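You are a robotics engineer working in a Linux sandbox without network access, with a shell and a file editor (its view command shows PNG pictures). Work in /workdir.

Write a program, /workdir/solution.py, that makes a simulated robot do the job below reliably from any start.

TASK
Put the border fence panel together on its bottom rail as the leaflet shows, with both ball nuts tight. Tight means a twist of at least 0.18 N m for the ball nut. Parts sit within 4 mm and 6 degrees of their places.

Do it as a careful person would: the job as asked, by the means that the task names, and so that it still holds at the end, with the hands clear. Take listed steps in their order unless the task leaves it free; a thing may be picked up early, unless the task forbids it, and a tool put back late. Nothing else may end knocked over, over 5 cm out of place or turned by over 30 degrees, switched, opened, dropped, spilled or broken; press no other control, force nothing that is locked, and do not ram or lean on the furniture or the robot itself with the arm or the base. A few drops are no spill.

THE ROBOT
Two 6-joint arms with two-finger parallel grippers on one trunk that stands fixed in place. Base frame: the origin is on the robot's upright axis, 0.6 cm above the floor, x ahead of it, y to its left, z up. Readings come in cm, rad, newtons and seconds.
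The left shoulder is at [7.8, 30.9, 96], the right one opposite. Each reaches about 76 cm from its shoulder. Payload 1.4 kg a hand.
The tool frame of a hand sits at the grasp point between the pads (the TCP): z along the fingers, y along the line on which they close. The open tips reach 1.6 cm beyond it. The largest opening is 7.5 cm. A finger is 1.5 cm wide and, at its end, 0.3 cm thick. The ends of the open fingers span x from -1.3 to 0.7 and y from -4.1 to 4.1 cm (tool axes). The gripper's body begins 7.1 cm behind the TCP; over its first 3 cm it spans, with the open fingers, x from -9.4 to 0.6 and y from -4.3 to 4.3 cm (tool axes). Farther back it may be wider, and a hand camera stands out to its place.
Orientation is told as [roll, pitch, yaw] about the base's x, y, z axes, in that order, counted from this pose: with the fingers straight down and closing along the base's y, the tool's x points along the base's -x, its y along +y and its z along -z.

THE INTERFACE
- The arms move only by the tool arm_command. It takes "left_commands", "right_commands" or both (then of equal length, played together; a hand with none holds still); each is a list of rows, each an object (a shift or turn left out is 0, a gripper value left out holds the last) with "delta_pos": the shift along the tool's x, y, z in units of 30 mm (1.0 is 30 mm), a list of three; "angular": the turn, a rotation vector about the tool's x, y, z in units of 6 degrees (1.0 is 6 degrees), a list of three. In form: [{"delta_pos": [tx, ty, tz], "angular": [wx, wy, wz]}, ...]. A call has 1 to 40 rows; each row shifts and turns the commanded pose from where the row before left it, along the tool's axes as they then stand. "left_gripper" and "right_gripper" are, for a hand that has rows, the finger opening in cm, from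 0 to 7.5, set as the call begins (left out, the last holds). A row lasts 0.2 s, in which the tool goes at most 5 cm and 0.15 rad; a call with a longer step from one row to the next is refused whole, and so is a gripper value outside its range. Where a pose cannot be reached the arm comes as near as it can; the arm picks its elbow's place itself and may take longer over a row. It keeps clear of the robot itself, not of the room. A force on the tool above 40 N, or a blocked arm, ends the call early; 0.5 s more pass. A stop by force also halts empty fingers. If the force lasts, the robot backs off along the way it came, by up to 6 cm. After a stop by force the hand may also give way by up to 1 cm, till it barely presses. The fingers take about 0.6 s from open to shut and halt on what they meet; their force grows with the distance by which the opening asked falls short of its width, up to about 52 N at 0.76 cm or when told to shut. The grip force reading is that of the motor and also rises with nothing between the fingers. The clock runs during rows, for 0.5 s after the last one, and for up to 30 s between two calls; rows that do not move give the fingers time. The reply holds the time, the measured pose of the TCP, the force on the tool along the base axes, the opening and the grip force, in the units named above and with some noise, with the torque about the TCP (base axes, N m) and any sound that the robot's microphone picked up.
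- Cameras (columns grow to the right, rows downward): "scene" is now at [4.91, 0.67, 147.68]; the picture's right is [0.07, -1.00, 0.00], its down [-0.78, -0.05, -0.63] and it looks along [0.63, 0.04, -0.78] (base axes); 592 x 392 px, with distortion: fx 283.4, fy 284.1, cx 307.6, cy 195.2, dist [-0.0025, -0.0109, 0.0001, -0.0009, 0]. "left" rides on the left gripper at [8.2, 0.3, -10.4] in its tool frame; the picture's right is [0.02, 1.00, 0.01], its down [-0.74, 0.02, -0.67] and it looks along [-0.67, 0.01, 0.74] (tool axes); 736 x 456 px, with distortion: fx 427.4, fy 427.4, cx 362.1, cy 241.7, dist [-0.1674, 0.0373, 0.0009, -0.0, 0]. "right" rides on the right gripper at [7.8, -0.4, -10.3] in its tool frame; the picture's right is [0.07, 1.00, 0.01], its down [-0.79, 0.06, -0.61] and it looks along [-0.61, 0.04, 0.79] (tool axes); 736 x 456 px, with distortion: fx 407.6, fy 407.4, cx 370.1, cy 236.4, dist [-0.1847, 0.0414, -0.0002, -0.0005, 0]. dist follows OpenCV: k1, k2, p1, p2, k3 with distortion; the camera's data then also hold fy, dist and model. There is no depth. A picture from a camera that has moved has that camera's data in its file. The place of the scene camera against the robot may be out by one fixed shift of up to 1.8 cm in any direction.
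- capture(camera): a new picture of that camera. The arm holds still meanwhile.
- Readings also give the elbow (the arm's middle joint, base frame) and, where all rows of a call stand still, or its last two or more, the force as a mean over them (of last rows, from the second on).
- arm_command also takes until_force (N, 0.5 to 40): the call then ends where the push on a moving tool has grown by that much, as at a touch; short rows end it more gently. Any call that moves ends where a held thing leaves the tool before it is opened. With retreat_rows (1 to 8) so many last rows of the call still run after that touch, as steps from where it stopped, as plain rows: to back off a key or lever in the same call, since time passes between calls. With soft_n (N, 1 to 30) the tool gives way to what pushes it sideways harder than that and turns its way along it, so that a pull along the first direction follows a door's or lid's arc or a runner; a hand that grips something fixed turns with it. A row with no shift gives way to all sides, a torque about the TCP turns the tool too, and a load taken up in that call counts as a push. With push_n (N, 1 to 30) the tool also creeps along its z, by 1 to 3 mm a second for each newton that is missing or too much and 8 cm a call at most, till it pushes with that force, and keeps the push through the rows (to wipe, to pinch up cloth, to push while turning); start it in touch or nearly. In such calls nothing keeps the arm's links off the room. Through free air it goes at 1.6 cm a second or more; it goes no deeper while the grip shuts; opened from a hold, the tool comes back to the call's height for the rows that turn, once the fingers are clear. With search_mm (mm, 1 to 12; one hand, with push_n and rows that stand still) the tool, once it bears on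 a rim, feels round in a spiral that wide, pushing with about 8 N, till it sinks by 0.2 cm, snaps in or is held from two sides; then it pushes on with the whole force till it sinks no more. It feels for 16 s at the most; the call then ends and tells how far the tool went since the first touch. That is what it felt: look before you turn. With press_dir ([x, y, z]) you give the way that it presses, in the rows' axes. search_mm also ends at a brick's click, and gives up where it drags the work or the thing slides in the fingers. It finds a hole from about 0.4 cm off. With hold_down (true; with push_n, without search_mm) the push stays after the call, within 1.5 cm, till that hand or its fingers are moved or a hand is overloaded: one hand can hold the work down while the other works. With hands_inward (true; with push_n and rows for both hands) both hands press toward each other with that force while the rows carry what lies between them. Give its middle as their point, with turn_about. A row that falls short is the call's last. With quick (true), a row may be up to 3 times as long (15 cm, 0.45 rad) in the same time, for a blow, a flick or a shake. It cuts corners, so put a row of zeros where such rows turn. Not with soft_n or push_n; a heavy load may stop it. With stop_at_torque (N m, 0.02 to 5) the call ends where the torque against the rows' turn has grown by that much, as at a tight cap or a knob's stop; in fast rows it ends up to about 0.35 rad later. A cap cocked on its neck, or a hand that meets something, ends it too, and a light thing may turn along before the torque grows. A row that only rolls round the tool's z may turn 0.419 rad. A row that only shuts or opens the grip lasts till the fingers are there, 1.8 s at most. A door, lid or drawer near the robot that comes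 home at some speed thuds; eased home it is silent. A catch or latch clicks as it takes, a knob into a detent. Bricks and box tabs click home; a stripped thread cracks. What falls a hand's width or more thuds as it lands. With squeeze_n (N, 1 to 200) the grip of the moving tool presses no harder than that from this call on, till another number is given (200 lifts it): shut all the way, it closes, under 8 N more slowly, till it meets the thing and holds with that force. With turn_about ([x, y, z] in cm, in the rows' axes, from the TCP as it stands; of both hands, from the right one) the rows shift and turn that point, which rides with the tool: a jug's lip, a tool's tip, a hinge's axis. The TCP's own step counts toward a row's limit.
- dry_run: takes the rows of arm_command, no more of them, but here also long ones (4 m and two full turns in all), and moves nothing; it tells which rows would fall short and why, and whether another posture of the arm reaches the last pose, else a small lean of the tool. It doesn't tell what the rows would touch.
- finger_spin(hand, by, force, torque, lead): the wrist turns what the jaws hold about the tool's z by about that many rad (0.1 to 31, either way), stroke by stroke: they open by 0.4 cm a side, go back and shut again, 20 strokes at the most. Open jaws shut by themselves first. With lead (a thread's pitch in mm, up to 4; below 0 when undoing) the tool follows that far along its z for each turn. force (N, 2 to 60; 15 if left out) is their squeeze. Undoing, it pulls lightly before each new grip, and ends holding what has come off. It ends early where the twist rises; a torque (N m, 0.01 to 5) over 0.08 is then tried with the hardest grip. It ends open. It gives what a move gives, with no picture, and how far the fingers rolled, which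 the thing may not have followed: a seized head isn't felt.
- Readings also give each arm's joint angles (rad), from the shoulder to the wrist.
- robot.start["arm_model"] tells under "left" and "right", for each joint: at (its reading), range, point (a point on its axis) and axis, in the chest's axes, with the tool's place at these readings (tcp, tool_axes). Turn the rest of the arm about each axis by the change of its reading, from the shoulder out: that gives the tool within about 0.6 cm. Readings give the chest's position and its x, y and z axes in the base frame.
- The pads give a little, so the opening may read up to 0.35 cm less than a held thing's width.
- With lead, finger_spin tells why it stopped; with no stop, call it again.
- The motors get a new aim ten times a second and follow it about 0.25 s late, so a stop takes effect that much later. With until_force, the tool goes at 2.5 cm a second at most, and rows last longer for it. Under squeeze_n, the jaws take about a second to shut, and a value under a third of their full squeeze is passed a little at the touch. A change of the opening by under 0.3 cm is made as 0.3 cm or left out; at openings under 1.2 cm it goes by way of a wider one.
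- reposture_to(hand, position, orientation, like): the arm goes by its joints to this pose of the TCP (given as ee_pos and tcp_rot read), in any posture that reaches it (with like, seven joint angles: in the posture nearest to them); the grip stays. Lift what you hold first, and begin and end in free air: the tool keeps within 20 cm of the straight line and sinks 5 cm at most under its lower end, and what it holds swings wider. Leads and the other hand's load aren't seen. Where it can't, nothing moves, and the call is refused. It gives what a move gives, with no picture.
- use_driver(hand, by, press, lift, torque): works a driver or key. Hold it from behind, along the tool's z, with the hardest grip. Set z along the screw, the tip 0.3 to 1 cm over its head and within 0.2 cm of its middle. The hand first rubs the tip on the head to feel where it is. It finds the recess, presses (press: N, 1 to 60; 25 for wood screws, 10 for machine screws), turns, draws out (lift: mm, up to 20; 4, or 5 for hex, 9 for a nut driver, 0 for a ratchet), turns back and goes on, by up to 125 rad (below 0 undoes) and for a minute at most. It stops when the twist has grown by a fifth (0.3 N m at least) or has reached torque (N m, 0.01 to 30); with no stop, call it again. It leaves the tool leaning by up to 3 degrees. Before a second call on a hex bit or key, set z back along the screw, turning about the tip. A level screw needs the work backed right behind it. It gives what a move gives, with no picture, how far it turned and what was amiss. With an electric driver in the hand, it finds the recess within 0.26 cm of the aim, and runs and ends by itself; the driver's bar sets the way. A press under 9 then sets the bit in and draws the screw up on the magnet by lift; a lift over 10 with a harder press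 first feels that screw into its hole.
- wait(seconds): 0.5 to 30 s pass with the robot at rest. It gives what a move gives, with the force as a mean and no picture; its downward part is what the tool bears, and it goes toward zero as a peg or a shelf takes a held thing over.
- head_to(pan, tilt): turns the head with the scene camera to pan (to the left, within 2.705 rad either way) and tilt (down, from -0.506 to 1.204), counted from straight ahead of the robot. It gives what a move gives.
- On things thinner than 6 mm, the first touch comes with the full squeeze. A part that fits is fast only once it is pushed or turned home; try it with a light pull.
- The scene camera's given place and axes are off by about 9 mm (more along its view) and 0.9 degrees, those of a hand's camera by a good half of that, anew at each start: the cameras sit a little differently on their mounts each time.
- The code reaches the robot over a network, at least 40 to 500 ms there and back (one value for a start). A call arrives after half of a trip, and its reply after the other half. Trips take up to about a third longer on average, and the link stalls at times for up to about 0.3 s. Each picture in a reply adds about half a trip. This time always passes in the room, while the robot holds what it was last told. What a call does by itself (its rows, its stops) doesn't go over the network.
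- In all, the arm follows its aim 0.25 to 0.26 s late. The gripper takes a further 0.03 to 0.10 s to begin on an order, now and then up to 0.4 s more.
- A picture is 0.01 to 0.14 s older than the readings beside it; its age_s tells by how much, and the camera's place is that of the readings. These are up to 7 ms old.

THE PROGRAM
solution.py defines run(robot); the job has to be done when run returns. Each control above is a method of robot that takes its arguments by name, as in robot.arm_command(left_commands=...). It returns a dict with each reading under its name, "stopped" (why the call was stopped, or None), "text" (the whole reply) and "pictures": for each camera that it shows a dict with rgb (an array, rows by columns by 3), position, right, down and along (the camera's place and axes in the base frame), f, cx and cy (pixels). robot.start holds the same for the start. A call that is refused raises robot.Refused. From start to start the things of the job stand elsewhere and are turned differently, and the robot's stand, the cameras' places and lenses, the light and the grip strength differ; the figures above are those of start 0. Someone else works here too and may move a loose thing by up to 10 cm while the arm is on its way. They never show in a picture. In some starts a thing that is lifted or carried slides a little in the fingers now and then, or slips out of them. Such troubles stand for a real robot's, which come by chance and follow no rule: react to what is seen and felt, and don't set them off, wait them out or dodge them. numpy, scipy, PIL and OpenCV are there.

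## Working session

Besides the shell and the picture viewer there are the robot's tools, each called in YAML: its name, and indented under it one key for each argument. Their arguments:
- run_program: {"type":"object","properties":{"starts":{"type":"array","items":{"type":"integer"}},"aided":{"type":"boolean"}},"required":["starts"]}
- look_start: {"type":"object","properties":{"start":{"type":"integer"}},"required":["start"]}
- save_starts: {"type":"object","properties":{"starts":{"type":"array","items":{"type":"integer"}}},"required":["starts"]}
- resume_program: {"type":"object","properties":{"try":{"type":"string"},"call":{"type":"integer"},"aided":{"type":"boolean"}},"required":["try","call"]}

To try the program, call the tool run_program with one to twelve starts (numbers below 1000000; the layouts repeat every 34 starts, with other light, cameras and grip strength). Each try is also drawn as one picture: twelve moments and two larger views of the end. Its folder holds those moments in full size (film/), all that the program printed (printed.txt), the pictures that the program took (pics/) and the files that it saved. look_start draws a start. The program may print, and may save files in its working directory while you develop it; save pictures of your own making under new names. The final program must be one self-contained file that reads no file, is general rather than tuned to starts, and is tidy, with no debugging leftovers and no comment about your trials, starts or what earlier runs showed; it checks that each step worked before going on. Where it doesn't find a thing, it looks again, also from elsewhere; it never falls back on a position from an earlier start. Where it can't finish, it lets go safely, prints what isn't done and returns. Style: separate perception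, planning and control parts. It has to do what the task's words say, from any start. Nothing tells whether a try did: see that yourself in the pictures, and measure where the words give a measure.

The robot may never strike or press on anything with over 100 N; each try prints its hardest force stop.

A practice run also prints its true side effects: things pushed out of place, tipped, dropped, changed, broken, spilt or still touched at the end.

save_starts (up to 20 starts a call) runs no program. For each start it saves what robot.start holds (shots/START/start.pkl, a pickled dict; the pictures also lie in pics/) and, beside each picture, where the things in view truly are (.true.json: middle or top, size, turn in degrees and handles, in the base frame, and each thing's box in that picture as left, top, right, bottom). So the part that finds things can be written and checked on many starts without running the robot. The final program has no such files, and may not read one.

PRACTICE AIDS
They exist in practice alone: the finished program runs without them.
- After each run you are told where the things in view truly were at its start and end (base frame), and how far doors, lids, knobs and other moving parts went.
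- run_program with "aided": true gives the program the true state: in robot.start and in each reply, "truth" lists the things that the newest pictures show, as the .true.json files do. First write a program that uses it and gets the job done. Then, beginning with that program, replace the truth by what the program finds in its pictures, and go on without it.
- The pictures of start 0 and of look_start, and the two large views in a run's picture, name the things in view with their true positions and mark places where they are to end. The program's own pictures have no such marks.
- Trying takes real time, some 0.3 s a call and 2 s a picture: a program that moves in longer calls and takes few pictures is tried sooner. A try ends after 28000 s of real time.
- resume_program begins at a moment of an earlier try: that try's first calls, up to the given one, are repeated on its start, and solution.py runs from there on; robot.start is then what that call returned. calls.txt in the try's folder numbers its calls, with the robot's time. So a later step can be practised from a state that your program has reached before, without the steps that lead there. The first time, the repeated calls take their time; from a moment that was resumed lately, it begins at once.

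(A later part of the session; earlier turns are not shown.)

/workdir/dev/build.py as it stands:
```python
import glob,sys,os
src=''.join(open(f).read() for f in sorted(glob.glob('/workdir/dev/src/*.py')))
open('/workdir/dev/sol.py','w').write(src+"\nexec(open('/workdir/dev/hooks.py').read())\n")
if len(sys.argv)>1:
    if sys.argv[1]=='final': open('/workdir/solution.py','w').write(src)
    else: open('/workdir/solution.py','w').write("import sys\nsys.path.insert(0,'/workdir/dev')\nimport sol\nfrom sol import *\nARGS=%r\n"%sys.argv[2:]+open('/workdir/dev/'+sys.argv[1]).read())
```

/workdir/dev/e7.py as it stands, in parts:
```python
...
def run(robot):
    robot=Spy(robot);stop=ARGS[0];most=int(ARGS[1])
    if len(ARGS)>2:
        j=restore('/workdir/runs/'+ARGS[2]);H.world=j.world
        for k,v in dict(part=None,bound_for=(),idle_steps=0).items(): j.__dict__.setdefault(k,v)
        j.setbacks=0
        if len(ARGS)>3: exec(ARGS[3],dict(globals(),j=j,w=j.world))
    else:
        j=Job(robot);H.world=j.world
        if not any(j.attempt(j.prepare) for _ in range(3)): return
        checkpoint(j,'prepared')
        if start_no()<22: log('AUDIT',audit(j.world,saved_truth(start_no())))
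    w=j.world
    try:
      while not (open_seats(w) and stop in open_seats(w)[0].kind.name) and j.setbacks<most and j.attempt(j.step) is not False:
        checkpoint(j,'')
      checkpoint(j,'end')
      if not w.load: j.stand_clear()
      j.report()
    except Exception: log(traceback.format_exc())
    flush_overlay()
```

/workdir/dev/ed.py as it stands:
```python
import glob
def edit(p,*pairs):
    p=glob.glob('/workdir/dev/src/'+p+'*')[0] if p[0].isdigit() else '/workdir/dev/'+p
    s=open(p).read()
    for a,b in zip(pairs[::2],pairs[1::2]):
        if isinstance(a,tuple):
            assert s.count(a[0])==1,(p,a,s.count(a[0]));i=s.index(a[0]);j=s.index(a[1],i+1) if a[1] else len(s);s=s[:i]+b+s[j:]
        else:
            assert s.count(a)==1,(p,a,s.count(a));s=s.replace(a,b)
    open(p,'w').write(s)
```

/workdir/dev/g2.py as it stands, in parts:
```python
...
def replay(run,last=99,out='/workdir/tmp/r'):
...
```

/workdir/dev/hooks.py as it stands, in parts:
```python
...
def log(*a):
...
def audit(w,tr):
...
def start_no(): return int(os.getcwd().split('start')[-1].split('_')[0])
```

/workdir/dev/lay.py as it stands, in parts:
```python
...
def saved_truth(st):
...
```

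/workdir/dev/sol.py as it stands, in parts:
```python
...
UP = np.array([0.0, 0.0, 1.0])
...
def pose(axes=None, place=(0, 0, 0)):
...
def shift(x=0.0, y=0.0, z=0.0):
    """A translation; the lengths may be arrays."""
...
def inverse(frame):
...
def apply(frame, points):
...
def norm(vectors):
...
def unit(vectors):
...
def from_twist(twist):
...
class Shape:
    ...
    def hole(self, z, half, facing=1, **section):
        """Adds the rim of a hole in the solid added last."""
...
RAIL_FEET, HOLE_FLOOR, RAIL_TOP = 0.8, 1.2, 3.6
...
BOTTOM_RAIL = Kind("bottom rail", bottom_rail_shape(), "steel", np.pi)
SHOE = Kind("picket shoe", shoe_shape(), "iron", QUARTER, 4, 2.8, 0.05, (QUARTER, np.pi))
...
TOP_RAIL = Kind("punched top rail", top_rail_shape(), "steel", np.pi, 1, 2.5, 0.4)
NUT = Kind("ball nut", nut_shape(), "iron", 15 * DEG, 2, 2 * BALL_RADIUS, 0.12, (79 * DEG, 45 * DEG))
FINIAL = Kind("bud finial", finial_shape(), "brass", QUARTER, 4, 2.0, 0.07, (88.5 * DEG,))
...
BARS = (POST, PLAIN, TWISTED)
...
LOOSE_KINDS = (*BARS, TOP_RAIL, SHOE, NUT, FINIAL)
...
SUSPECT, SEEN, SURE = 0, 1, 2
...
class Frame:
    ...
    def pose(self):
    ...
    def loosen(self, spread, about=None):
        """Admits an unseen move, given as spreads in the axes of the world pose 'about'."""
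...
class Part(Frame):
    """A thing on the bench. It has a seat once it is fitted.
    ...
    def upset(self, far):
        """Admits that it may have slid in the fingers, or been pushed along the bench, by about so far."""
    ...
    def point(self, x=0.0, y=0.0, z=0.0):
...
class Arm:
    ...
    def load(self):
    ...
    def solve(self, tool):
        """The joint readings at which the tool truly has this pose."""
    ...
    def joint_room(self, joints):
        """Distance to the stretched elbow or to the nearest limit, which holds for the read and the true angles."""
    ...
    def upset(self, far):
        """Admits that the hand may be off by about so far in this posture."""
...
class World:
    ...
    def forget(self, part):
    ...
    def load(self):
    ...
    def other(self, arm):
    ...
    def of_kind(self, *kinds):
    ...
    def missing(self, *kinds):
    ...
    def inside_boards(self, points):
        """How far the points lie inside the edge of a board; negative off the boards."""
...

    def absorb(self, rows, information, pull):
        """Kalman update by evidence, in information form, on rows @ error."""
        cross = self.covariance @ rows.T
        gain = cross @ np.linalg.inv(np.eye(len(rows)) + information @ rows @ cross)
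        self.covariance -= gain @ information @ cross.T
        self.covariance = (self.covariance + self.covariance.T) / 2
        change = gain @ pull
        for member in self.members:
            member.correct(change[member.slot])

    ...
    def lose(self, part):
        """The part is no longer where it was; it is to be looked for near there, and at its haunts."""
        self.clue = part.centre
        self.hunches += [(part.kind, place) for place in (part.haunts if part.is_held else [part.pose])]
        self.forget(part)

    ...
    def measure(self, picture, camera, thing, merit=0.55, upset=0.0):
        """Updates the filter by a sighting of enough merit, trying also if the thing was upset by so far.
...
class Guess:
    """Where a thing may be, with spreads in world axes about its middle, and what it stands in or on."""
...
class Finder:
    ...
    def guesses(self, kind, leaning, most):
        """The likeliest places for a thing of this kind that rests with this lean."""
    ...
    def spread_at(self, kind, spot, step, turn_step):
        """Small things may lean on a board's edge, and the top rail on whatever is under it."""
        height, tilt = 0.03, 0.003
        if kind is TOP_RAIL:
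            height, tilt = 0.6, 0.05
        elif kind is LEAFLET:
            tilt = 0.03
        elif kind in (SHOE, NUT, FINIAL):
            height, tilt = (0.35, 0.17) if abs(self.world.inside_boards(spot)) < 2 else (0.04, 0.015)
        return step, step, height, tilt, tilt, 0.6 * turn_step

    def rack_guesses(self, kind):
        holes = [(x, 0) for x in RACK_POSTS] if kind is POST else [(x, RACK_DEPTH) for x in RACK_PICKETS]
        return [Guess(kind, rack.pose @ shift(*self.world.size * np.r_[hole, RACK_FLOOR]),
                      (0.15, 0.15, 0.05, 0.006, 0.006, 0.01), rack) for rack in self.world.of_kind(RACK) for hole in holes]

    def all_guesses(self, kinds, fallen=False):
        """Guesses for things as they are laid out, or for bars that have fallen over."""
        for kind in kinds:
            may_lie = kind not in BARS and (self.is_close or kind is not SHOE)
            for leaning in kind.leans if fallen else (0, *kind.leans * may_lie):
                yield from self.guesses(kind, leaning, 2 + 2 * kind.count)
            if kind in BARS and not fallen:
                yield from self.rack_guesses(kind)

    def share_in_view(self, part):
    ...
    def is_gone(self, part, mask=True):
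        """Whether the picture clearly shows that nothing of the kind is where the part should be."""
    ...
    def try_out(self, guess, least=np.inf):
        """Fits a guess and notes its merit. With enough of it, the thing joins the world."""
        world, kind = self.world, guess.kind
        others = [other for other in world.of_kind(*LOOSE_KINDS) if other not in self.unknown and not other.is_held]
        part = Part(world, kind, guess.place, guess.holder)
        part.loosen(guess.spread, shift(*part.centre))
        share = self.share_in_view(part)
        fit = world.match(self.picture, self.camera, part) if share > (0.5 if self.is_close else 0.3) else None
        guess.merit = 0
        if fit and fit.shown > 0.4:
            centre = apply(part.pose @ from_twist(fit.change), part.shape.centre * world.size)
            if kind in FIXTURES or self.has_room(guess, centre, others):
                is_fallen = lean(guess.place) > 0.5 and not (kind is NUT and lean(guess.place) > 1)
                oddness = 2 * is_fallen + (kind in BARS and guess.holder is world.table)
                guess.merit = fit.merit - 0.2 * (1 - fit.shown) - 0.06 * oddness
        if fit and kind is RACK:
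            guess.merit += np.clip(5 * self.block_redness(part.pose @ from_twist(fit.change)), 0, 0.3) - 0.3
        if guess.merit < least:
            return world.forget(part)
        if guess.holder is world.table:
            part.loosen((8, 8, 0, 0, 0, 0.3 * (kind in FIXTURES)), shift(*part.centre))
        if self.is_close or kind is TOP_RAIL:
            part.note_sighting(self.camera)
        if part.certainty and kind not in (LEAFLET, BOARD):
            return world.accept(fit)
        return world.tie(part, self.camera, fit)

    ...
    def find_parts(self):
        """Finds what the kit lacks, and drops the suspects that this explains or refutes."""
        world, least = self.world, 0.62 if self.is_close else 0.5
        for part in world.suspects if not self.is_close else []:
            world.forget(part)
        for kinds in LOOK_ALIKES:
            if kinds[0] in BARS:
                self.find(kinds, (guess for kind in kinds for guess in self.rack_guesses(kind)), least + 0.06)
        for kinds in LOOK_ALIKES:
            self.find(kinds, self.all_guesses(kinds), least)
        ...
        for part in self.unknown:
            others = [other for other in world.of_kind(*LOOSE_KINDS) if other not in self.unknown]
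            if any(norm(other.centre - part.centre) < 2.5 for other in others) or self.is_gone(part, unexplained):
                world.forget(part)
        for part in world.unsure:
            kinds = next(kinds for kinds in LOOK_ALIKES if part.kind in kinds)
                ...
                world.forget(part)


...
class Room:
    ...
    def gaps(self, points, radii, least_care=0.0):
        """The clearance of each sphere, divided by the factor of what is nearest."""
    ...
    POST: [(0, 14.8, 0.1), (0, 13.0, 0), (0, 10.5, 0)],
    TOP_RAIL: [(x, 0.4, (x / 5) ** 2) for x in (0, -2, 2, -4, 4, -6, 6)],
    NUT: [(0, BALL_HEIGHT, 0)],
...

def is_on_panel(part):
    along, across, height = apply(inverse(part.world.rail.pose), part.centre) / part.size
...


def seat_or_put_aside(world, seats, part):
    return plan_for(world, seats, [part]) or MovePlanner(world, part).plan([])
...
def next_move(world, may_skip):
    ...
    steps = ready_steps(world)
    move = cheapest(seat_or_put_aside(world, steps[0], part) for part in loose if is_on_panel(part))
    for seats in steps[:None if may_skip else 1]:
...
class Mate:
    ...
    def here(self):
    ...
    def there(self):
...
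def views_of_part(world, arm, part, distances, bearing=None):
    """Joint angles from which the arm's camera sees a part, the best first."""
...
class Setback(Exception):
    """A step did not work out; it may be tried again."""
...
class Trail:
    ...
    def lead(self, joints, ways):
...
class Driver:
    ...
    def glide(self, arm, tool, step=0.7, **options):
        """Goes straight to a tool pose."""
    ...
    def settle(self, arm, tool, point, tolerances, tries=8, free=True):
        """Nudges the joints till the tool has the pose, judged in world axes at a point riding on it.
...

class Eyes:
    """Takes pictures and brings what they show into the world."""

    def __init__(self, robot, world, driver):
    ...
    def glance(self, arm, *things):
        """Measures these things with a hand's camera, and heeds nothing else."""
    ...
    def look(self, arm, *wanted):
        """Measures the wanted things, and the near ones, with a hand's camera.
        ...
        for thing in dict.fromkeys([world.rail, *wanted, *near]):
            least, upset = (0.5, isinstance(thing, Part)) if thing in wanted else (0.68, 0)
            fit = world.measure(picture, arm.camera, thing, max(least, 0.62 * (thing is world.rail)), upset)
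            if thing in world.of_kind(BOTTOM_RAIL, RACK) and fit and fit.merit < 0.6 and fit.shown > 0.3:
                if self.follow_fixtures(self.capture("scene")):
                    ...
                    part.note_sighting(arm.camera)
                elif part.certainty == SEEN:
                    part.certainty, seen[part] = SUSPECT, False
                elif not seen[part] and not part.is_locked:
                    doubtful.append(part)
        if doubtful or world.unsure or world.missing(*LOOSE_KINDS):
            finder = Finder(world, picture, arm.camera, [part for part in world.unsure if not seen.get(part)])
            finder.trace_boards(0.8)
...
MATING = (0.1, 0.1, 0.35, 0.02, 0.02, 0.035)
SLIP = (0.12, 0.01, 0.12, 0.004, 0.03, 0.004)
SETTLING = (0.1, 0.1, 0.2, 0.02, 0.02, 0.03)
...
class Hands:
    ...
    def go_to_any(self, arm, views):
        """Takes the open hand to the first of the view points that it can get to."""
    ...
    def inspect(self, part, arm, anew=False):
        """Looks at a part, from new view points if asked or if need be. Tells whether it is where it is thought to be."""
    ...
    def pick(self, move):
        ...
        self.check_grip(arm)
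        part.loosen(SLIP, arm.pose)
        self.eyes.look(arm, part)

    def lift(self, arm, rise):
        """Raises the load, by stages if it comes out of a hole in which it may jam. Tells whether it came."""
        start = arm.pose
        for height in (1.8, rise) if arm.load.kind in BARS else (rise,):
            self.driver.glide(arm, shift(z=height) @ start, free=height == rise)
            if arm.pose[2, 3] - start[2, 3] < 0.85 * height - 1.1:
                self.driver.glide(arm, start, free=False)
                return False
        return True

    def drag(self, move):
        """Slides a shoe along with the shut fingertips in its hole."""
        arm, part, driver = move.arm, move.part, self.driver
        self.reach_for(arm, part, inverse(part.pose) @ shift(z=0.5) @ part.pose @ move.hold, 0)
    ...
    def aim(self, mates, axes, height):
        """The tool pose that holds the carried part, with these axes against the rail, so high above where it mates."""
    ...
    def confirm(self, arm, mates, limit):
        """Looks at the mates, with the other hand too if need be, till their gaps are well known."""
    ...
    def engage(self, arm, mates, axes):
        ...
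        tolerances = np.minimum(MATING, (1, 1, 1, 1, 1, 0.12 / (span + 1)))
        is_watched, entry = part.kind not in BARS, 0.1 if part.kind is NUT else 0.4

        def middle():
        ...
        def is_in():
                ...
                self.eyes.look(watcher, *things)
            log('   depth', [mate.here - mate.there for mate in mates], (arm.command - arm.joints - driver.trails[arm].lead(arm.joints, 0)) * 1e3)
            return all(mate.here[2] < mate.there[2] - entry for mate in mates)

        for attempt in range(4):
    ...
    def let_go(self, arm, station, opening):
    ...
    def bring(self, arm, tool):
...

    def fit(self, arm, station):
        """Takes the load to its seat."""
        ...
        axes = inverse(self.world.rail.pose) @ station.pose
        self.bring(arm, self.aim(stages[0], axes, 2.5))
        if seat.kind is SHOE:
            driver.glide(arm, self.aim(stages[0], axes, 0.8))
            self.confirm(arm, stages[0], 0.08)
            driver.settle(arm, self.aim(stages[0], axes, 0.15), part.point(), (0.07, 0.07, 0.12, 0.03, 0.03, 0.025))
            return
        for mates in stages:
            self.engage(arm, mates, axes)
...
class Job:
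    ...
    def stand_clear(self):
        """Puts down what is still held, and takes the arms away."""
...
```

```bash
cd /workdir/dev; python3 - <<'E'
from ed import edit
edit('52',
"    TOP_RAIL: [(x, 0.4, (x / 5) ** 2) for x in (0, -2, 2, -4, 4, -6, 6)],",
"    TOP_RAIL: [(x, z, (x / 4) ** 2 + 2 * (z > 1)) for x in (0, -1, 1, -2, 2, -4, 4, -6, 6) for z in (0.4, 1.5)],")
edit('40',
'''        elif kind in (SHOE, NUT, FINIAL):
            height, tilt = (0.35, 0.17) if abs(self.world.inside_boards(spot)) < 2 else (0.04, 0.015)
        return step, step, height, tilt, tilt, 0.6 * turn_step
''','''        elif kind in (SHOE, NUT, FINIAL):
            height, tilt = (0.35, 0.17) if abs(self.world.inside_boards(spot)) < 2 else (0.04, 0.015)
        return step, step, height, tilt, tilt, 0.6 * turn_step

    def over_edge(self, guess):
        """The same guess, but tipped over the edge of the nearest board."""
        world, eye, foot = self.world, self.camera.pose[:3, 3], guess.place[:3, 3]
        inward = unit(world.inside_boards(foot + np.eye(3)) - world.inside_boards(foot - np.eye(3)))
        foot = eye + (foot - eye) * (world.bench + 0.55 - eye[Z]) / (foot - eye)[Z]
        place = shift(*foot) @ from_twist(np.r_[0, 0, 0, 0.42 * np.cross(inward, UP)]) @ pose(guess.place[:3, :3])
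        return Guess(guess.kind, place, (0.35, 0.35, 0.1, 0.07, 0.07, 0.25), guess.holder)

    def hunch_guesses(self, kind):
        """Where a lost part may have stayed behind. What is let go of over its seat may hang above that."""
        height = {NUT: 0.6, FINIAL: 0.4, TOP_RAIL: 1.5, **dict.fromkeys(BARS, 1.0)}.get(kind, 0.05)
        spread = (0.4, 0.4, height, 0.03, 0.03, 0.5 / kind.shape.extent[0])
        return [Guess(kind, place, spread, self.world.rail) for lost, place in self.world.hunches if lost is kind]
''',
'''                yield from self.guesses(kind, leaning, 2 + 2 * kind.count)
            if kind in BARS and not fallen:
                yield from self.rack_guesses(kind)
''','''                for guess in self.guesses(kind, leaning, 2 + 2 * kind.count):
                    yield guess
                    if kind is SHOE and not leaning and abs(self.world.inside_boards(guess.place[:3, 3])) < 2:
                        yield self.over_edge(guess)
            if not fallen:
                yield from self.hunch_guesses(kind) + (self.rack_guesses(kind) if kind in BARS else [])
''',
'''        others = [other for other in world.of_kind(*LOOSE_KINDS) if other not in self.unknown and not other.is_held]
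        part = Part(world, kind, guess.place, guess.holder)
''','''        others = [other for other in world.of_kind(*[kind] if guess.holder is world.rail else LOOSE_KINDS)
                  if other not in self.unknown and not other.is_held]
        part = Part(world, kind, guess.place, guess.holder)
''',
"oddness = 2 * is_fallen + (kind in BARS and guess.holder is world.table)","oddness = 2 * is_fallen + (kind in BARS and guess.holder is world.table) + (guess.holder is world.rail)",
'''            others = [other for other in world.of_kind(*LOOSE_KINDS) if other not in self.unknown]
            if any(norm(other.centre - part.centre) < 2.5 for other in others) or self.is_gone(part, unexplained):
                world.forget(part)
''','''            heirs = [other for other in world.of_kind(*LOOSE_KINDS)
                     if other not in self.unknown and norm(other.centre - part.centre) < 2.5]
            for heir in heirs:
                heir.setbacks = part.setbacks
            if heirs or self.is_gone(part, unexplained):
                world.forget(part)
        world.hunches = [hunch for hunch in world.hunches if world.missing(hunch[0])]
''')
edit('30',
"        self.hunches += [(part.kind, place) for place in (part.haunts if part.is_held else [part.pose])]\n",
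"        places = part.haunts if part.is_held else [part.pose]\n        self.hunches += [(part.kind, place) for place in places if self.is_on_panel(apply(place, part.shape.centre))]\n",
"it is to be looked for near there, and at its haunts.","it is to be looked for near there, and at its haunts on the panel.",
'''    def absorb(self''','''    def is_on_panel(self, point):
        along, across, height = apply(inverse(self.rail.pose), point) / self.size
        return abs(along) < 17 and abs(across) < 3 and height > RAIL_TOP

    def absorb(self''')
edit('53',('def is_on_panel(part):','def seat_or_put_aside'),'',"if is_on_panel(part))","if world.is_on_panel(part.centre))")
edit('65',
'''            least, upset = (0.5, isinstance(thing, Part)) if thing in wanted else (0.68, 0)
            fit = world.measure(picture, arm.camera, thing, max(least, 0.62 * (thing is world.rail)), upset)
''','''            least = LEAST_MERITS.get(thing.kind, 0.5) if thing in wanted else 0.68
            fit = world.measure(picture, arm.camera, thing, least, thing in wanted)
''',
'''                elif part.certainty == SEEN:
                    part.certainty, seen[part] = SUSPECT, False
''','''                elif part.certainty == SEEN:
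                    part.certainty, seen[part] = SUSPECT, False
                elif not seen[part] and part in wanted and part.kind is NUT and part.is_loose:
                    part.certainty, world.clue = SUSPECT, part.centre
                    part.setbacks += 1
''',
'''

class Eyes:''','''

# A nut's ball fits fairly well wherever its neck points.
LEAST_MERITS = {NUT: 0.64, BOTTOM_RAIL: 0.62}


class Eyes:''')
edit('70',
'''        part.loosen(SLIP, arm.pose)
        self.eyes.look(arm, part)

''','''        part.loosen(SLIP, arm.pose)
        if not self.recognise_load(arm):
            driver.glide(arm, source.pose @ move.hold, free=False)
            self.let_go(arm, source, move.opening)
            self.inspect(part, arm, anew=True)
            raise Setback(f"the {part.kind.name} does not sit in the fingers as it should")

    def recognise_load(self, arm):
        """Tells whether the hand's own camera, or else the other's, sees the load about where it is thought to be."""
        part, helper = arm.load, self.world.other(arm)
        seen = self.eyes.look(arm, part)[part]
        if seen is False and self.go_to_any(helper, views_of_part(self.world, helper, part, (18, 40))):
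            return self.eyes.look(helper, part)[part]
        return seen is not False

''',
'''            log('   depth', [mate.here - mate.there for mate in mates], (arm.command - arm.joints - driver.trails[arm].lead(arm.joints, 0)) * 1e3)
            return all(mate.here[2] < mate.there[2] - entry for mate in mates)
''','''            gaps = np.array([mate.here - mate.there for mate in mates])
            log('   depth', *gaps, (arm.command - arm.joints - driver.trails[arm].lead(arm.joints, 0)) * 1e3)
            return gaps[:, Z].max() < -entry and norm(gaps[:, :2]).max() < play
''',
"        is_watched, entry = part.kind not in BARS, 0.1 if part.kind is NUT else 0.4\n",
"        is_watched, (entry, play) = part.kind not in BARS, (0.1, 0.45) if part.kind is NUT else (0.4, 0.9)\n",
'''            driver.glide(arm, self.aim(stages[0], axes, 0.8))
            self.confirm(arm, stages[0], 0.08)
            driver.settle(arm, self.aim(stages[0], axes, 0.15), part.point(), (0.07, 0.07, 0.12, 0.03, 0.03, 0.025))
            return
''','''            self.hover_over_hole(arm, stages[0], axes)
            return
''',
'''        self.bring(arm, self.aim(stages[0], axes, 2.5))
''','''        approaches = np.array([self.aim(stages[0], axes, height) for height in (2.5, 2.1, 1.7, 1.3)])
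        self.bring(arm, approaches[arm.joint_room(arm.solve(approaches)).clip(max=0.05).argmax()])
        part.haunts.append(station.pose)
''',
'''    def fit(self, arm, station):''','''    def hover_over_hole(self, arm, mates, axes):
        """Holds a shoe just over its hole."""
        for _ in range(3):
            self.driver.glide(arm, self.aim(mates, axes, 0.8))
            self.confirm(arm, mates, 0.08)
            if self.driver.settle(arm, self.aim(mates, axes, 0.15), mates[0].here, PLACING) < 2.5:
                return
            arm.load.upset(0.5)
            arm.upset(0.5)
        raise Setback("the picket shoe does not come over its hole")

    def fit(self, arm, station):''',
"SLIP = (0.12","PLACING = (0.07, 0.07, 0.12, 0.03, 0.03, 0.025)\nSLIP = (0.12",
)
E
python3 build.py; export OMP_NUM_THREADS=1; python3 h5.py 0 3 14; cat g2.py | head -30; grep -n "AUDIT\|prepared" ../runs/036_start13/log.txt | cut -c1-250; grep -n "sh:" ../runs/036_start13/log.txt | head -12 | cut -c1-170
```

```text
3 [48  3] 13s post l 1.1 [41 41]->[34 30] | rail r 3.0 [ 49 -19]->[29  3] | NONE bud finial[]
14 [54  6] 10s shoe l 5.4 [46 46]->[38 18] | rail r 4.5 [ 50 -17]->[39  9]
# replays the pictures of a run through Eyes with a fresh world
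import sys
from rawlib import *
class D:
    def rest(s,a):pass
def replay(run,last=99,out='/workdir/tmp/r'):
    st=int(run.split('start')[1]);s=pickle.load(open(f'/workdir/shots/{st}/start.pkl','rb'));w=World()
    for h in SIDES: w.arms[h]=Arm(w,h,s,s['pictures'][h])
    e=Eyes(None,w,D());os.system(f'rm -rf {out}{st}; mkdir -p {out}{st}');lg=open(f'{out}{st}/log','w')
    for i,f in enumerate(sorted(glob.glob(f'/workdir/runs/{run}/raw/*.pkl'))[:last]):
        d=undump(f);m=dict(d['meta']);m['rgb']=cv2.imdecode(d['png'],1);pic=Picture(m);e.capture=lambda n:pic;H.labels={};H.i=i
        for h,a in w.arms.items():
            b=d['world'].arms[h];a._renew_jitter(abs(a.joints-b.joints));a.joints,a.command,a.opening=b.joints,b.command,b.opening
        if d['cam']=='scene': e.overview();cam=w.head
        else: a=w.arms[d['cam']];e.look(a,*([w.rail,a] if i<9 else []));cam=a.camera
        cv2.imwrite(f'{out}{st}/p%03d.jpg'%i,overlay(w,pic,cam,labels=H.labels,zoom=1 if d['cam']!='scene' else 2))
        print(i,d['cam'],*['%s%s:%s'%('!'*(not v[0]),k.kind.name.split()[-1][:3] if hasattr(k,'kind') else 'hand',v[1]) for k,v in H.labels.items() if k in w.members],file=lg)
    print(st,audit(w,saved_truth(st)),[b.shape.extent[:2] for b in w.of_kind(RACK,BOARD)],flush=True);return w
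if __name__=='__main__':
    for r in sys.argv[1:]: replay(r)
36:[103 288] CHECKPOINT prepared real 366s
37:[103 288] AUDIT k 1.054/1.050 worst 0.8; picket shoe? lean 10/24 dyaw -0; +nut[ 20. -27.] 79; +nut[ 38. -45.] 79
1:[4 12] pic 0 scene  bo:0.92/13 !le:0.95/4 ba:0.74/4 !bo:0.74/8 !po:0.89/2 !po:0.79/0 !tw:0.94/3 !tw:0.92/2 !pl:0.90/1 !pl:0.86/1 pu:0.92/15 !fi:0.90/7 !fi:0.86/2 !fi:0.
11:[31 71] pic 10 scene  !bo:0.91/10 !ba:0.63/2 !bo:0.89/2 po:0.90/9 po:0.88/10 pl:0.95/2 pl:0.86/1 sh:0.84/7
12:[34 82] pic 11 left d0.20/0.22 bo:0.98/5 ba:0.83/8 po:0.88/2 po:0.83/2 pl:1.00/1 pl:0.92/2 sh:0.93/11 tw:0.83/3 tw:0.84/6
14:[40 101] pic 13 left d0.02/0.17 bo:0.84/3 ba:0.81/8 po:0.85/1 pl:0.98/1 tw:0.93/8 sh:0.93/10
16:[46 124] pic 15 left d0.11/0.20 bo:0.94/3 ba:0.93/5 sh:0.87/9 sh:0.85/10 sh:0.76/5
18:[52 146] pic 17 left d0.06/0.15 ba:0.78/3 po:0.90/7 po:0.89/1 pl:0.95/2 pl:0.96/2 tw:0.89/2 tw:0.84/2 sh:0.98/2
19:[55 153] pic 18 left d0.13/0.15 bo:0.75/3 ba:0.85/6 po:0.88/5 pl:0.95/0 pl:0.94/0 tw:0.93/2 tw:0.83/1 sh:0.86/8 sh:0.86/17 !sh:0.42/8
20:[58 163] pic 19 left d0.03/0.14 ba:0.88/16 po:0.96/4 sh:0.96/11
22:[64 183] pic 21 left d0.07/0.18 bo:0.99/2 ba:0.92/9 po:0.87/3 po:0.98/1 tw:0.82/2 tw:0.91/1 sh:0.72/5
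26:[76 218] pic 25 left d0.12/0.18 bo:0.98/3 ba:0.82/12 po:0.92/2 pl:0.98/2 tw:0.82/1 !sh:0.64/8
29:[85 243] pic 28 left d0.03/0.12 bo:0.95/2 ba:0.92/2 po:0.89/2 sh:0.90/8 sh:0.86/9 sh:0.84/11
30:[88 250] pic 29 left d0.04/0.13 bo:0.96/1 ba:0.96/1 sh:0.79/5 sh:0.79/8 sh:0.65/4
```

```bash
cd /workdir/dev; export OMP_NUM_THREADS=1; python3 - <<'E'
from ed import edit
edit('g2.py',"e.look(a,*([w.rail,a] if i<9 else []))","(e.glance(a,w.rail,a) if i<9 else e.look(a))","for r in sys.argv[1:]: replay(r)","for r in sys.argv[2:]: replay(r,int(sys.argv[1]))")
E
(python3 g2.py 35 036_start13 & python3 g2.py 22 036_start10; wait) 2>&1 | tail -5; grep "sh" /workdir/tmp/r13/log | sed 's/ !*\(pos\|pic\|rai\|rac\|fin\|boa\|lea\):[0-9./]*//g'
```

```text
10 k 1.015/1.016 worst 0.4; MISS picket shoe [37. 57.]; +nut[ 39. -31.] 79; +nut[ 34. -37.] 79; +shoe?[39. 64.] 1 [array([26.3 , 28.18]), array([25.46, 26.74])]
13 k 1.055/1.050 worst 0.4; +nut[ 20. -26.] 79; +nut[ 37. -45.] 79 [array([26.3 , 28.23]), array([22.78, 26.14])]
0 scene !nut:0.95/4 !sho:0.95/2 !sho:0.86/0 !sho:0.85/1 !sho:0.72/3 !nut:0.68/0 !sho:0.62/7
9 left sho:0.83/7
10 scene !sho:0.85/2 !sho:0.95/1 !sho:0.86/0 !nut:0.70/0 !nut:0.67/0 !nut:0.54/2
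11 left sho:0.93/10
13 left sho:0.92/5
15 left sho:0.86/10 sho:0.87/10 sho:0.78/4
17 left sho:0.98/2
18 left sho:0.86/9 sho:0.86/18 !sho:0.59/43
19 left sho:0.96/12
21 left sho:0.70/6 sho:0.75/6
25 left !sho:0.64/7 sho:0.75/2
28 left sho:0.90/8 sho:0.87/9 sho:0.85/5
29 left sho:0.80/4 sho:0.79/8 sho:0.80/5
30 left !sho:0.60/4 sho:0.83/5
31 left sho:0.77/3
32 left sho:0.83/2
33 left sho:0.91/4 sho:0.82/4
34 left sho:0.88/7 sho:0.82/1
```

```bash
cd /workdir/dev; python3 - <<'E'
from ed import edit
edit('e7.py',"if start_no()<22: log('AUDIT',audit(j.world,saved_truth(start_no())))","if start_no()%34<22: log('AUDIT',audit(j.world,saved_truth(start_no()%34)))","if not w.load: j.stand_clear()","j.stand_clear()")
E
python3 build.py e7.py none 10
```

```text
(no output)
```

run_program:
  starts: [34,3,42,47,14,50,1,21]
  aided: true

```text
start 34: the program ran to its end; ended at 1079 s after 619 calls; force stops 0; side effects: none; picture: runs/038_start34/film.png
truly, at the start (base frame, cm): bottom rail middle [50.9, -12.8, 75.2], turned -84.0 degrees; picket shoe middle [30.6, 14.3, 74.2], turned 107.0 degrees; plain picket middle [50.2, 31.3, 83.9], turned 109.0 degrees; bud finial middle [70.7, -47.1, 77.2], turned 152.0 degrees; picket shoe middle [34.0, 2.3, 74.2], turned 1.0 degrees; twisted picket middle [54.0, 27.0, 84.9], turned 108.0 degrees; bud finial middle [45.7, -62.2, 76.4], turned -165.0 degrees; picket shoe middle [37.2, -5.4, 74.2], turned 144.0 degrees; twisted picket middle [55.7, 21.5, 84.9], turned -78.0 degrees; bud finial middle [57.5, -42.0, 77.2], turned -157.0 degrees; picket shoe middle [46.5, 30.4, 75.1], turned -1.0 degrees; plain picket middle [57.5, 16.1, 83.9], turned 107.0 degrees; bud finial middle [40.1, -19.7,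 76.4], turned 176.0 degrees; end post middle [44.7, 25.1, 83.2], turned -161.0 degrees; end post middle [47.1, 17.6, 83.2], turned -72.0 degrees; punched top rail middle [59.0, -36.2, 75.5], turned -143.0 degrees
truly, at the end (base frame, cm): bottom rail middle [50.9, -12.8, 75.2], turned -84.0 degrees; picket shoe middle [51.2, -15.6, 77.8], turned 6.0 degrees; plain picket middle [50.0, -4.6, 84.2], turned 97.0 degrees; bud finial middle [70.7, -47.1, 77.2], turned 152.0 degrees; picket shoe middle [50.6, -10.1, 77.8], turned -84.0 degrees; twisted picket middle [50.6, -10.1, 85.2], turned 97.0 degrees; bud finial middle [45.7, -62.2, 76.4], turned -165.0 degrees; picket shoe middle [50.0, -4.6, 77.8], turned 97.0 degrees; twisted picket middle [51.2, -15.6, 85.2], turned -83.0 degrees; bud finial middle [57.5, -42.0, 77.2], turned -157.0 degrees; picket shoe middle [51.8, -21.0, 77.8], turned -84.0 degrees; plain picket middle [51.8, -21.1, 84.2], turned 96.0 degrees; bud finial middle [40.1, -19.7, 76.4], turned 176.0 degrees; end post middle [49.4, 0.9, 83.5], turned -175.0 degrees; end post middle [52.4, -26.6, 83.5], turned -83.0 degrees; punched top rail middle [50.8, -12.8, 90.8], turned -84.0 degrees
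Not done: the ball nut at +14 cm is not in place; the bud finial at -8 cm is not in place; the bud finial at +8 cm is not in place; the bud finial at -3 cm is not in place; the bud finial at +3 cm is not in place.

start 3: the program ran to its end; ended at 1669 s after 906 calls; force stops 0; side effects: none; picture: runs/038_start3/film.png
truly, at the start (base frame, cm): bottom rail middle [48.3, 3.3, 75.5], turned -67.0 degrees; picket shoe middle [34.2, 39.0, 75.5], turned -117.0 degrees; plain picket middle [49.6, 46.0, 83.8], turned -90.0 degrees; bud finial middle [39.0, -24.8, 77.6], turned -175.0 degrees; picket shoe middle [32.3, 16.0, 74.7], turned -140.0 degrees; twisted picket middle [49.9, 40.6, 84.8], turned 94.0 degrees; bud finial middle [34.9, -35.2, 76.7], turned -57.0 degrees; picket shoe middle [33.4, 56.4, 74.7], turned 168.0 degrees; twisted picket middle [50.3, 35.2, 84.8], turned 94.0 degrees; bud finial middle [50.5, -25.3, 77.6], turned 25.0 degrees; picket shoe middle [33.4, 10.2, 74.7], turned 109.0 degrees; plain picket middle [50.7, 29.7, 83.8], turned 179.0 degrees; end post middle [41.0, 41.0, 83.1], turned 95.0 degrees; end post middle [41.5, 33.5, 83.1], turned 1.0 degrees; punched top rail middle [49.7, -19.5, 76.3], turned 7.0 degrees; ball nut middle [53.7, -44.3, 75.2], turned -35.0 degrees
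truly, at the end (base frame, cm): bottom rail middle [48.3, 3.3, 75.5], turned -67.0 degrees; picket shoe middle [51.5, -4.0, 78.0], turned -67.0 degrees; plain picket middle [45.2, 10.5, 84.1], turned -157.0 degrees; bud finial middle [45.3, 10.5, 94.6], turned -157.0 degrees; picket shoe middle [45.2, 10.5, 78.0], turned -157.0 degrees; twisted picket middle [47.3, 5.7, 85.1], turned 24.0 degrees; bud finial middle [47.3, 5.7, 96.4], turned 24.0 degrees; picket shoe middle [49.4, 0.9, 78.0], turned 23.0 degrees; twisted picket middle [49.4, 0.9, 85.1], turned 23.0 degrees; bud finial middle [51.4, -3.9, 94.6], turned 23.0 degrees; picket shoe middle [44.2, 13.0, 78.0], turned 113.0 degrees; plain picket middle [51.5, -3.9, 84.1], turned -157.0 degrees; bud finial middle [49.4, 0.8, 96.4], turned -67.0 degrees; end post middle [53.5, -8.7, 83.4], turned -158.0 degrees; end post middle [43.2, 15.3, 83.4], turned -68.0 degrees; punched top rail middle [48.4, 3.3, 90.3], turned 114.0 degrees
The panel is together and both ball nuts are tight.

start 42: the program ran to its end; ended at 1561 s after 861 calls; force stops 0; side effects: none; picture: runs/038_start42/film.png
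truly, at the start (base frame, cm): bottom rail middle [46.4, 10.3, 76.4], turned -80.0 degrees; picket shoe middle [24.8, 42.3, 76.4], turned 7.0 degrees; plain picket middle [44.7, 52.4, 85.6], turned 100.0 degrees; bud finial middle [42.5, -29.5, 78.6], turned 57.0 degrees; picket shoe middle [62.2, 50.0, 75.4], turned -27.0 degrees; twisted picket middle [45.1, 46.4, 86.7], turned -81.0 degrees; bud finial middle [33.8, -24.7, 78.6], turned -82.0 degrees; picket shoe middle [28.0, 13.4, 75.4], turned 62.0 degrees; twisted picket middle [45.6, 40.4, 86.7], turned 95.0 degrees; bud finial middle [43.3, -20.9, 78.6], turned 123.0 degrees; picket shoe middle [28.5, 22.2, 75.4], turned 160.0 degrees; plain picket middle [46.1, 34.4, 85.6], turned 8.0 degrees; bud finial middle [52.6, -16.1, 78.6], turned 167.0 degrees; end post middle [35.2, 46.7, 84.8], turned 95.0 degrees; end post middle [35.9, 38.4, 84.8], turned -87.0 degrees; punched top rail middle [44.1, -13.1, 77.2], turned -169.0 degrees
truly, at the end (base frame, cm): bottom rail middle [46.4, 10.3, 76.4], turned -80.0 degrees; picket shoe middle [46.9, 7.4, 79.2], turned -79.0 degrees; plain picket middle [47.9, 1.7, 85.9], turned 100.0 degrees; bud finial middle [46.9, 7.5, 99.6], turned 100.0 degrees; picket shoe middle [47.9, 1.8, 79.2], turned -80.0 degrees; twisted picket middle [46.9, 7.5, 87.0], turned -80.0 degrees; bud finial middle [45.9, 13.2, 99.6], turned 11.0 degrees; picket shoe middle [44.8, 18.9, 79.2], turned 11.0 degrees; twisted picket middle [45.9, 13.2, 87.0], turned 100.0 degrees; bud finial middle [44.8, 18.9, 97.5], turned -170.0 degrees; picket shoe middle [45.9, 13.2, 79.2], turned 100.0 degrees; plain picket middle [44.8, 18.9, 85.9], turned 10.0 degrees; bud finial middle [47.9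, 1.7, 97.5], turned -170.0 degrees; end post middle [49.0, -4.0, 85.2], turned 99.0 degrees; end post middle [43.8, 24.7, 85.2], turned -82.0 degrees; punched top rail middle [46.4, 10.3, 92.9], turned 100.0 degrees
The panel is together and both ball nuts are tight.

start 47: the program ran to its end; ended at 4781 s after 1503 calls; force stops 0; side effects: fence shoe2 on the floor; picture: runs/038_start47/film.png
truly, at the start (base frame, cm): bottom rail middle [39.5, -2.0, 75.5], turned -86.0 degrees; picket shoe middle [27.3, 22.5, 75.5], turned 35.0 degrees; plain picket middle [48.3, 42.9, 84.8], turned 7.0 degrees; bud finial middle [25.8, -36.6, 77.6], turned 119.0 degrees; picket shoe middle [46.9, 20.1, 75.5], turned 177.0 degrees; twisted picket middle [48.5, 36.8, 85.9], turned 177.0 degrees; bud finial middle [29.6, -16.5, 76.8], turned -19.0 degrees; picket shoe middle [21.6, 38.6, 74.5], turned 128.0 degrees; twisted picket middle [48.7, 30.7, 85.9], turned -173.0 degrees; bud finial middle [38.8, -34.5, 77.6], turned -23.0 degrees; picket shoe middle [22.9, 47.8, 75.0], turned 146.0 degrees; plain picket middle [48.9, 24.6, 84.8], turned 92.0 degrees; bud finial middle [44.8, -40.6, 77.6], turned 54.0 degrees; end post middle [38.4, 37.6, 84.0], turned 94.0 degrees; end post middle [38.7, 29.2, 84.0], turned 92.0 degrees; punched top rail middle [41.1, -26.0, 76.1], turned -177.0 degrees
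truly, at the end (base frame, cm): bottom rail middle [39.5, -2.0, 75.5], turned -86.0 degrees; picket shoe middle [38.8, 6.9, 78.3], turned 94.0 degrees; plain picket middle [48.3, 42.9, 84.8], turned 7.0 degrees; bud finial middle [25.8, -36.6, 77.6], turned 119.0 degrees; picket shoe middle [39.7, -4.9, 78.3], turned 94.0 degrees; twisted picket middle [39.3, 1.0, 86.2], turned -176.0 degrees; bud finial middle [29.6, -16.5, 76.8], turned -19.0 degrees; twisted picket middle [39.7, -4.9, 86.2], turned -176.0 degrees; bud finial middle [38.8, -34.5, 77.6], turned -23.0 degrees; picket shoe middle [39.2, 1.0, 78.3], turned -175.0 degrees; plain picket middle [38.9, 6.8, 85.1], turned 94.0 degrees; bud finial middle [44.8, -40.6, 77.6], turned 54.0 degrees; end post middle [40.6, -16.6, 84.4], turned 94.0 degrees; end post middle [38.4, 12.7, 84.4], turned 94.0 degrees; punched top rail middle [41.1, -26.0, 76.1], turned -177.0 degrees; ball nut middle [37.3, -44.8, 76.0], turned 100.0 degrees
Setback: the picket shoe did not come along.
Not done: the picket shoe at +8 cm is not in place; the plain picket at +8 cm is not in place; the punched top rail at +0 cm is not in place; the ball nut at -14 cm is not in place; the ball nut at +14 cm is not in place; the bud finial at -8 cm is not in place; the bud finial at +8 cm is not in place; the bud finial at -3 cm is not in place; the bud finial at +3 cm is not in place.

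start 14: the program ran to its end; ended at 2388 s after 801 calls; force stops 0; side effects: none; picture: runs/038_start14/film.png
truly, at the start (base frame, cm): bottom rail middle [54.5, 6.4, 76.2], turned -80.0 degrees; picket shoe middle [46.0, 46.5, 76.1], turned 45.0 degrees; plain picket middle [51.5, 46.9, 84.7], turned 89.0 degrees; bud finial middle [46.9, -30.0, 78.3], turned -50.0 degrees; picket shoe middle [30.3, 29.4, 76.1], turned -120.0 degrees; twisted picket middle [51.4, 41.4, 85.7], turned 176.0 degrees; bud finial middle [71.9, -32.0, 77.3], turned 24.0 degrees; picket shoe middle [39.8, 9.2, 75.3], turned -71.0 degrees; twisted picket middle [51.2, 35.8, 85.7], turned 177.0 degrees; bud finial middle [48.9, -25.2, 78.3], turned 147.0 degrees; picket shoe middle [24.5, 38.3, 75.3], turned 33.0 degrees; plain picket middle [51.1, 30.2, 84.7], turned 89.0 degrees; bud finial middle [39.3, -4.5, 77.3], turned 122.0 degrees; end post middle [42.3, 42.6, 84.0], turned -2.0 degrees; end post middle [42.1, 34.9, 84.0], turned 89.0 degrees; punched top rail middle [50.8, -17.0, 77.0], turned -170.0 degrees
truly, at the end (base frame, cm): bottom rail middle [54.5, 6.4, 76.2], turned -80.0 degrees; picket shoe middle [46.0, 46.5, 76.1], turned 45.0 degrees; plain picket middle [51.5, 46.9, 84.7], turned 89.0 degrees; bud finial middle [46.9, -30.0, 78.3], turned -50.0 degrees; picket shoe middle [30.3, 29.4, 76.1], turned -120.0 degrees; twisted picket middle [51.4, 41.4, 85.7], turned 176.0 degrees; bud finial middle [71.9, -32.0, 77.3], turned 24.0 degrees; picket shoe middle [39.8, 9.2, 75.3], turned -71.0 degrees; twisted picket middle [51.2, 35.8, 85.7], turned 177.0 degrees; bud finial middle [48.9, -25.2, 78.3], turned 147.0 degrees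; picket shoe middle [24.5, 38.3, 75.3], turned 33.0 degrees; plain picket middle [51.1, 30.2, 84.7], turned 89.0 degrees; bud finial middle [39.3, -4.5, 77.3], turned 122.0 degrees; end post middle [56.9, -6.9, 84.3], turned 10.0 degrees; end post middle [52.2, 19.6, 84.3], turned 100.0 degrees; punched top rail middle [50.8, -17.0, 77.0], turned -170.0 degrees
Not done: the picket shoe at -8 cm is not in place; the picket shoe at -3 cm is not in place; the picket shoe at +3 cm is not in place; the picket shoe at +8 cm is not in place; the plain picket at -8 cm is not in place; the plain picket at +8 cm is not in place; the twisted picket at -3 cm is not in place; the twisted picket at +3 cm is not in place; the punched top rail at +0 cm is not in place; the ball nut at -14 cm is not in place; the ball nut at +14 cm is not in place; the bud finial at -8 cm is not in place; the bud finial at +8 cm is not in place; the bud finial at -3 cm is not in place; the bud finial at +3 cm is not in place.

start 50: the program ran to its end; ended at 1540 s after 747 calls; force stops 0; side effects: none; picture: runs/038_start50/film.png
truly, at the start (base frame, cm): bottom rail middle [37.7, -2.8, 76.2], turned -90.0 degrees; picket shoe middle [36.9, 49.5, 75.3], turned -152.0 degrees; plain picket middle [46.4, 36.9, 84.9], turned 92.0 degrees; bud finial middle [37.7, -49.2, 78.3], turned -138.0 degrees; picket shoe middle [25.1, 34.3, 76.1], turned -12.0 degrees; twisted picket middle [46.7, 31.2, 85.9], turned 4.0 degrees; bud finial middle [24.3, -54.6, 77.4], turned 127.0 degrees; picket shoe middle [22.6, 49.2, 75.3], turned 160.0 degrees; twisted picket middle [46.9, 25.5, 85.9], turned 92.0 degrees; bud finial middle [41.6, -35.1, 78.3], turned -121.0 degrees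; picket shoe middle [64.6, 30.9, 75.3], turned 61.0 degrees; plain picket middle [47.1, 19.8, 84.9], turned 92.0 degrees; bud finial middle [44.3, -48.2, 78.3], turned 167.0 degrees; end post middle [37.3, 31.9, 84.2], turned 92.0 degrees; end post middle [37.6, 24.1, 84.2], turned -88.0 degrees; punched top rail middle [39.8, -28.2, 76.9], turned 9.0 degrees
truly, at the end (base frame, cm): bottom rail middle [37.7, -2.8, 76.2], turned -90.0 degrees; picket shoe middle [37.7, 5.5, 78.8], turned -180.0 degrees; plain picket middle [37.8, -11.1, 85.2], turned 90.0 degrees; bud finial middle [37.7, 5.5, 96.2], turned -89.0 degrees; picket shoe middle [37.8, -5.5, 78.8], turned -89.0 degrees; twisted picket middle [37.7, -5.5, 86.2], turned 0.0 degrees; bud finial middle [37.7, -5.6, 98.1], turned -90.0 degrees; picket shoe middle [37.7, 0.0, 78.8], turned -180.0 degrees; twisted picket middle [37.7, 0.0, 86.2], turned 90.0 degrees; bud finial middle [37.7, 0.0, 98.1], turned -90.0 degrees; picket shoe middle [37.8, -11.1, 78.8], turned 0.0 degrees; plain picket middle [37.7, 5.5, 85.2], turned 90.0 degrees; bud finial middle [37.8, -11.1, 96.2], turned -180.0 degrees; end post middle [37.8, -16.6, 84.5], turned 89.0 degrees; end post middle [37.7, 11.0, 84.5], turned 179.0 degrees; punched top rail middle [37.8, -2.8, 91.7], turned 90.0 degrees
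The panel is together and both ball nuts are tight.

start 1: the program ran to its end; ended at 4624 s after 1163 calls; force stops 0; side effects: none; picture: runs/038_start1/film.png
truly, at the start (base frame, cm): bottom rail middle [42.4, 3.9, 75.0], turned -80.0 degrees; picket shoe middle [25.8, 14.3, 74.0], turned 51.0 degrees; plain picket middle [46.4, 45.6, 84.1], turned 99.0 degrees; bud finial middle [53.9, 0.9, 76.2], turned 62.0 degrees; picket shoe middle [23.6, 39.6, 74.9], turned -85.0 degrees; twisted picket middle [47.0, 39.7, 85.2], turned 91.0 degrees; bud finial middle [40.5, -44.7, 77.2], turned 83.0 degrees; picket shoe middle [41.5, 39.5, 74.9], turned -179.0 degrees; twisted picket middle [50.3, 32.1, 85.2], turned 112.0 degrees; bud finial middle [41.9, -29.9, 77.2], turned -93.0 degrees; picket shoe middle [30.8, 7.1, 74.0], turned -81.0 degrees; plain picket middle [48.2, 27.7, 84.1], turned 96.0 degrees; bud finial middle [28.6, -43.9, 76.2], turned 76.0 degrees; end post middle [37.1, 39.8, 83.4], turned -81.0 degrees; end post middle [37.9, 31.6, 83.4], turned 96.0 degrees; punched top rail middle [45.1, -23.6, 75.4], turned -166.0 degrees
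truly, at the end (base frame, cm): bottom rail middle [42.4, 3.9, 75.0], turned -80.0 degrees; picket shoe middle [42.0, 6.7, 77.7], turned 102.0 degrees; plain picket middle [40.9, 12.4, 84.4], turned 100.0 degrees; bud finial middle [53.9, 0.9, 76.2], turned 62.0 degrees; picket shoe middle [43.0, 0.9, 77.7], turned 100.0 degrees; twisted picket middle [41.9, 6.7, 85.5], turned 12.0 degrees; bud finial middle [40.5, -44.7, 77.2], turned 83.0 degrees; picket shoe middle [41.3, 42.4, 75.3], turned -171.0 degrees; twisted picket middle [44.0, 30.6, 77.9], turned 102.0 degrees; bud finial middle [41.9, -29.9, 77.2], turned -93.0 degrees; picket shoe middle [40.9, 12.4, 77.7], turned 11.0 degrees; plain picket middle [48.2, 27.7, 84.1], turned 96.0 degrees; bud finial middle [28.6, -43.9, 76.2], turned 76.0 degrees; end post middle [21.8, 59.5, 82.4], turned -16.0 degrees; end post middle [37.9, 31.6, 83.4], turned 96.0 degrees; punched top rail middle [45.1, -23.6, 75.4], turned -166.0 degrees
Setback: the picket shoe did not come along.
Setback: the picket shoe did not come along.
Setback: the picket shoe did not come along.
Setback: the twisted picket is not to be seen where it was.
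Setback: the left arm finds no way.
Setback: the left arm finds no way.
Setback: the left arm finds no way.
Setback: the left arm finds no way.
Setback: the left arm finds no way.
Setback: the left arm finds no way.
Setback: the left arm finds no way.
Not done: the picket shoe at +8 cm is not in place; the plain picket at +8 cm is not in place; the twisted picket at +3 cm is not in place; the end post at -14 cm is not in place; the end post at +14 cm is not in place; the punched top rail at +0 cm is not in place; the ball nut at -14 cm is not in place; the ball nut at +14 cm is not in place; the bud finial at -8 cm is not in place; the bud finial at +8 cm is not in place; the bud finial at -3 cm is not in place; the bud finial at +3 cm is not in place.

start 21: the program ran to its end; ended at 4930 s after 1599 calls; force stops 0; side effects: none; picture: runs/038_start21/film.png
truly, at the start (base frame, cm): bottom rail middle [43.7, -14.3, 76.1], turned -101.0 degrees; picket shoe middle [41.6, 22.5, 76.0], turned -67.0 degrees; plain picket middle [57.1, 24.0, 85.0], turned 82.0 degrees; bud finial middle [53.5, -23.2, 77.3], turned -63.0 degrees; picket shoe middle [43.3, 6.0, 76.0], turned 73.0 degrees; twisted picket middle [56.3, 18.2, 86.0], turned 76.0 degrees; bud finial middle [61.0, -51.6, 77.3], turned -99.0 degrees; picket shoe middle [26.8, 3.0, 75.2], turned -117.0 degrees; twisted picket middle [55.4, 12.5, 86.0], turned -92.0 degrees; bud finial middle [29.4, -45.8, 78.2], turned 96.0 degrees; picket shoe middle [52.3, 21.2, 76.0], turned -150.0 degrees; plain picket middle [54.6, 6.7, 85.0], turned 166.0 degrees; bud finial middle [44.2, -44.6, 78.2], turned 80.0 degrees; end post middle [47.0, 20.7, 84.2], turned 173.0 degrees; end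 post middle [45.9, 12.8, 84.2], turned 82.0 degrees; punched top rail middle [34.3, -37.7, 76.7], turned 168.0 degrees
truly, at the end (base frame, cm): bottom rail middle [43.7, -14.3, 76.1], turned -101.0 degrees; picket shoe middle [43.2, -17.1, 78.8], turned -100.0 degrees; plain picket middle [45.3, -6.1, 85.3], turned 79.0 degrees; bud finial middle [53.5, -23.2, 77.3], turned -63.0 degrees; picket shoe middle [45.3, -6.2, 78.8], turned 79.0 degrees; twisted picket middle [44.3, -11.6, 86.3], turned 79.0 degrees; bud finial middle [61.0, -51.6, 77.3], turned -99.0 degrees; picket shoe middle [44.3, -11.7, 78.8], turned 169.0 degrees; twisted picket middle [43.2, -17.1, 86.3], turned -101.0 degrees; bud finial middle [29.4, -45.8, 78.2], turned 96.0 degrees; picket shoe middle [50.9, 23.8, 76.4], turned -155.0 degrees; plain picket middle [54.6, 6.7, 85.0], turned 166.0 degrees; bud finial middle [44.2, -44.6, 78.2], turned 80.0 degrees; end post middle [46.4, -0.6, 84.5], turned 169.0 degrees; end post middle [41.1, -28.1, 84.5], turned 79.0 degrees; punched top rail middle [34.3, -37.7, 76.7], turned 168.0 degrees
Setback: the picket shoe is not to be seen where it was.
Setback: the picket shoe is not to be seen where it was.
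Setback: the picket shoe did not come along.
Not done: the picket shoe at +8 cm is not in place; the plain picket at +8 cm is not in place; the punched top rail at +0 cm is not in place; the ball nut at -14 cm is not in place; the ball nut at +14 cm is not in place; the bud finial at -8 cm is not in place; the bud finial at +8 cm is not in place; the bud finial at -3 cm is not in place; the bud finial at +3 cm is not in place.
```

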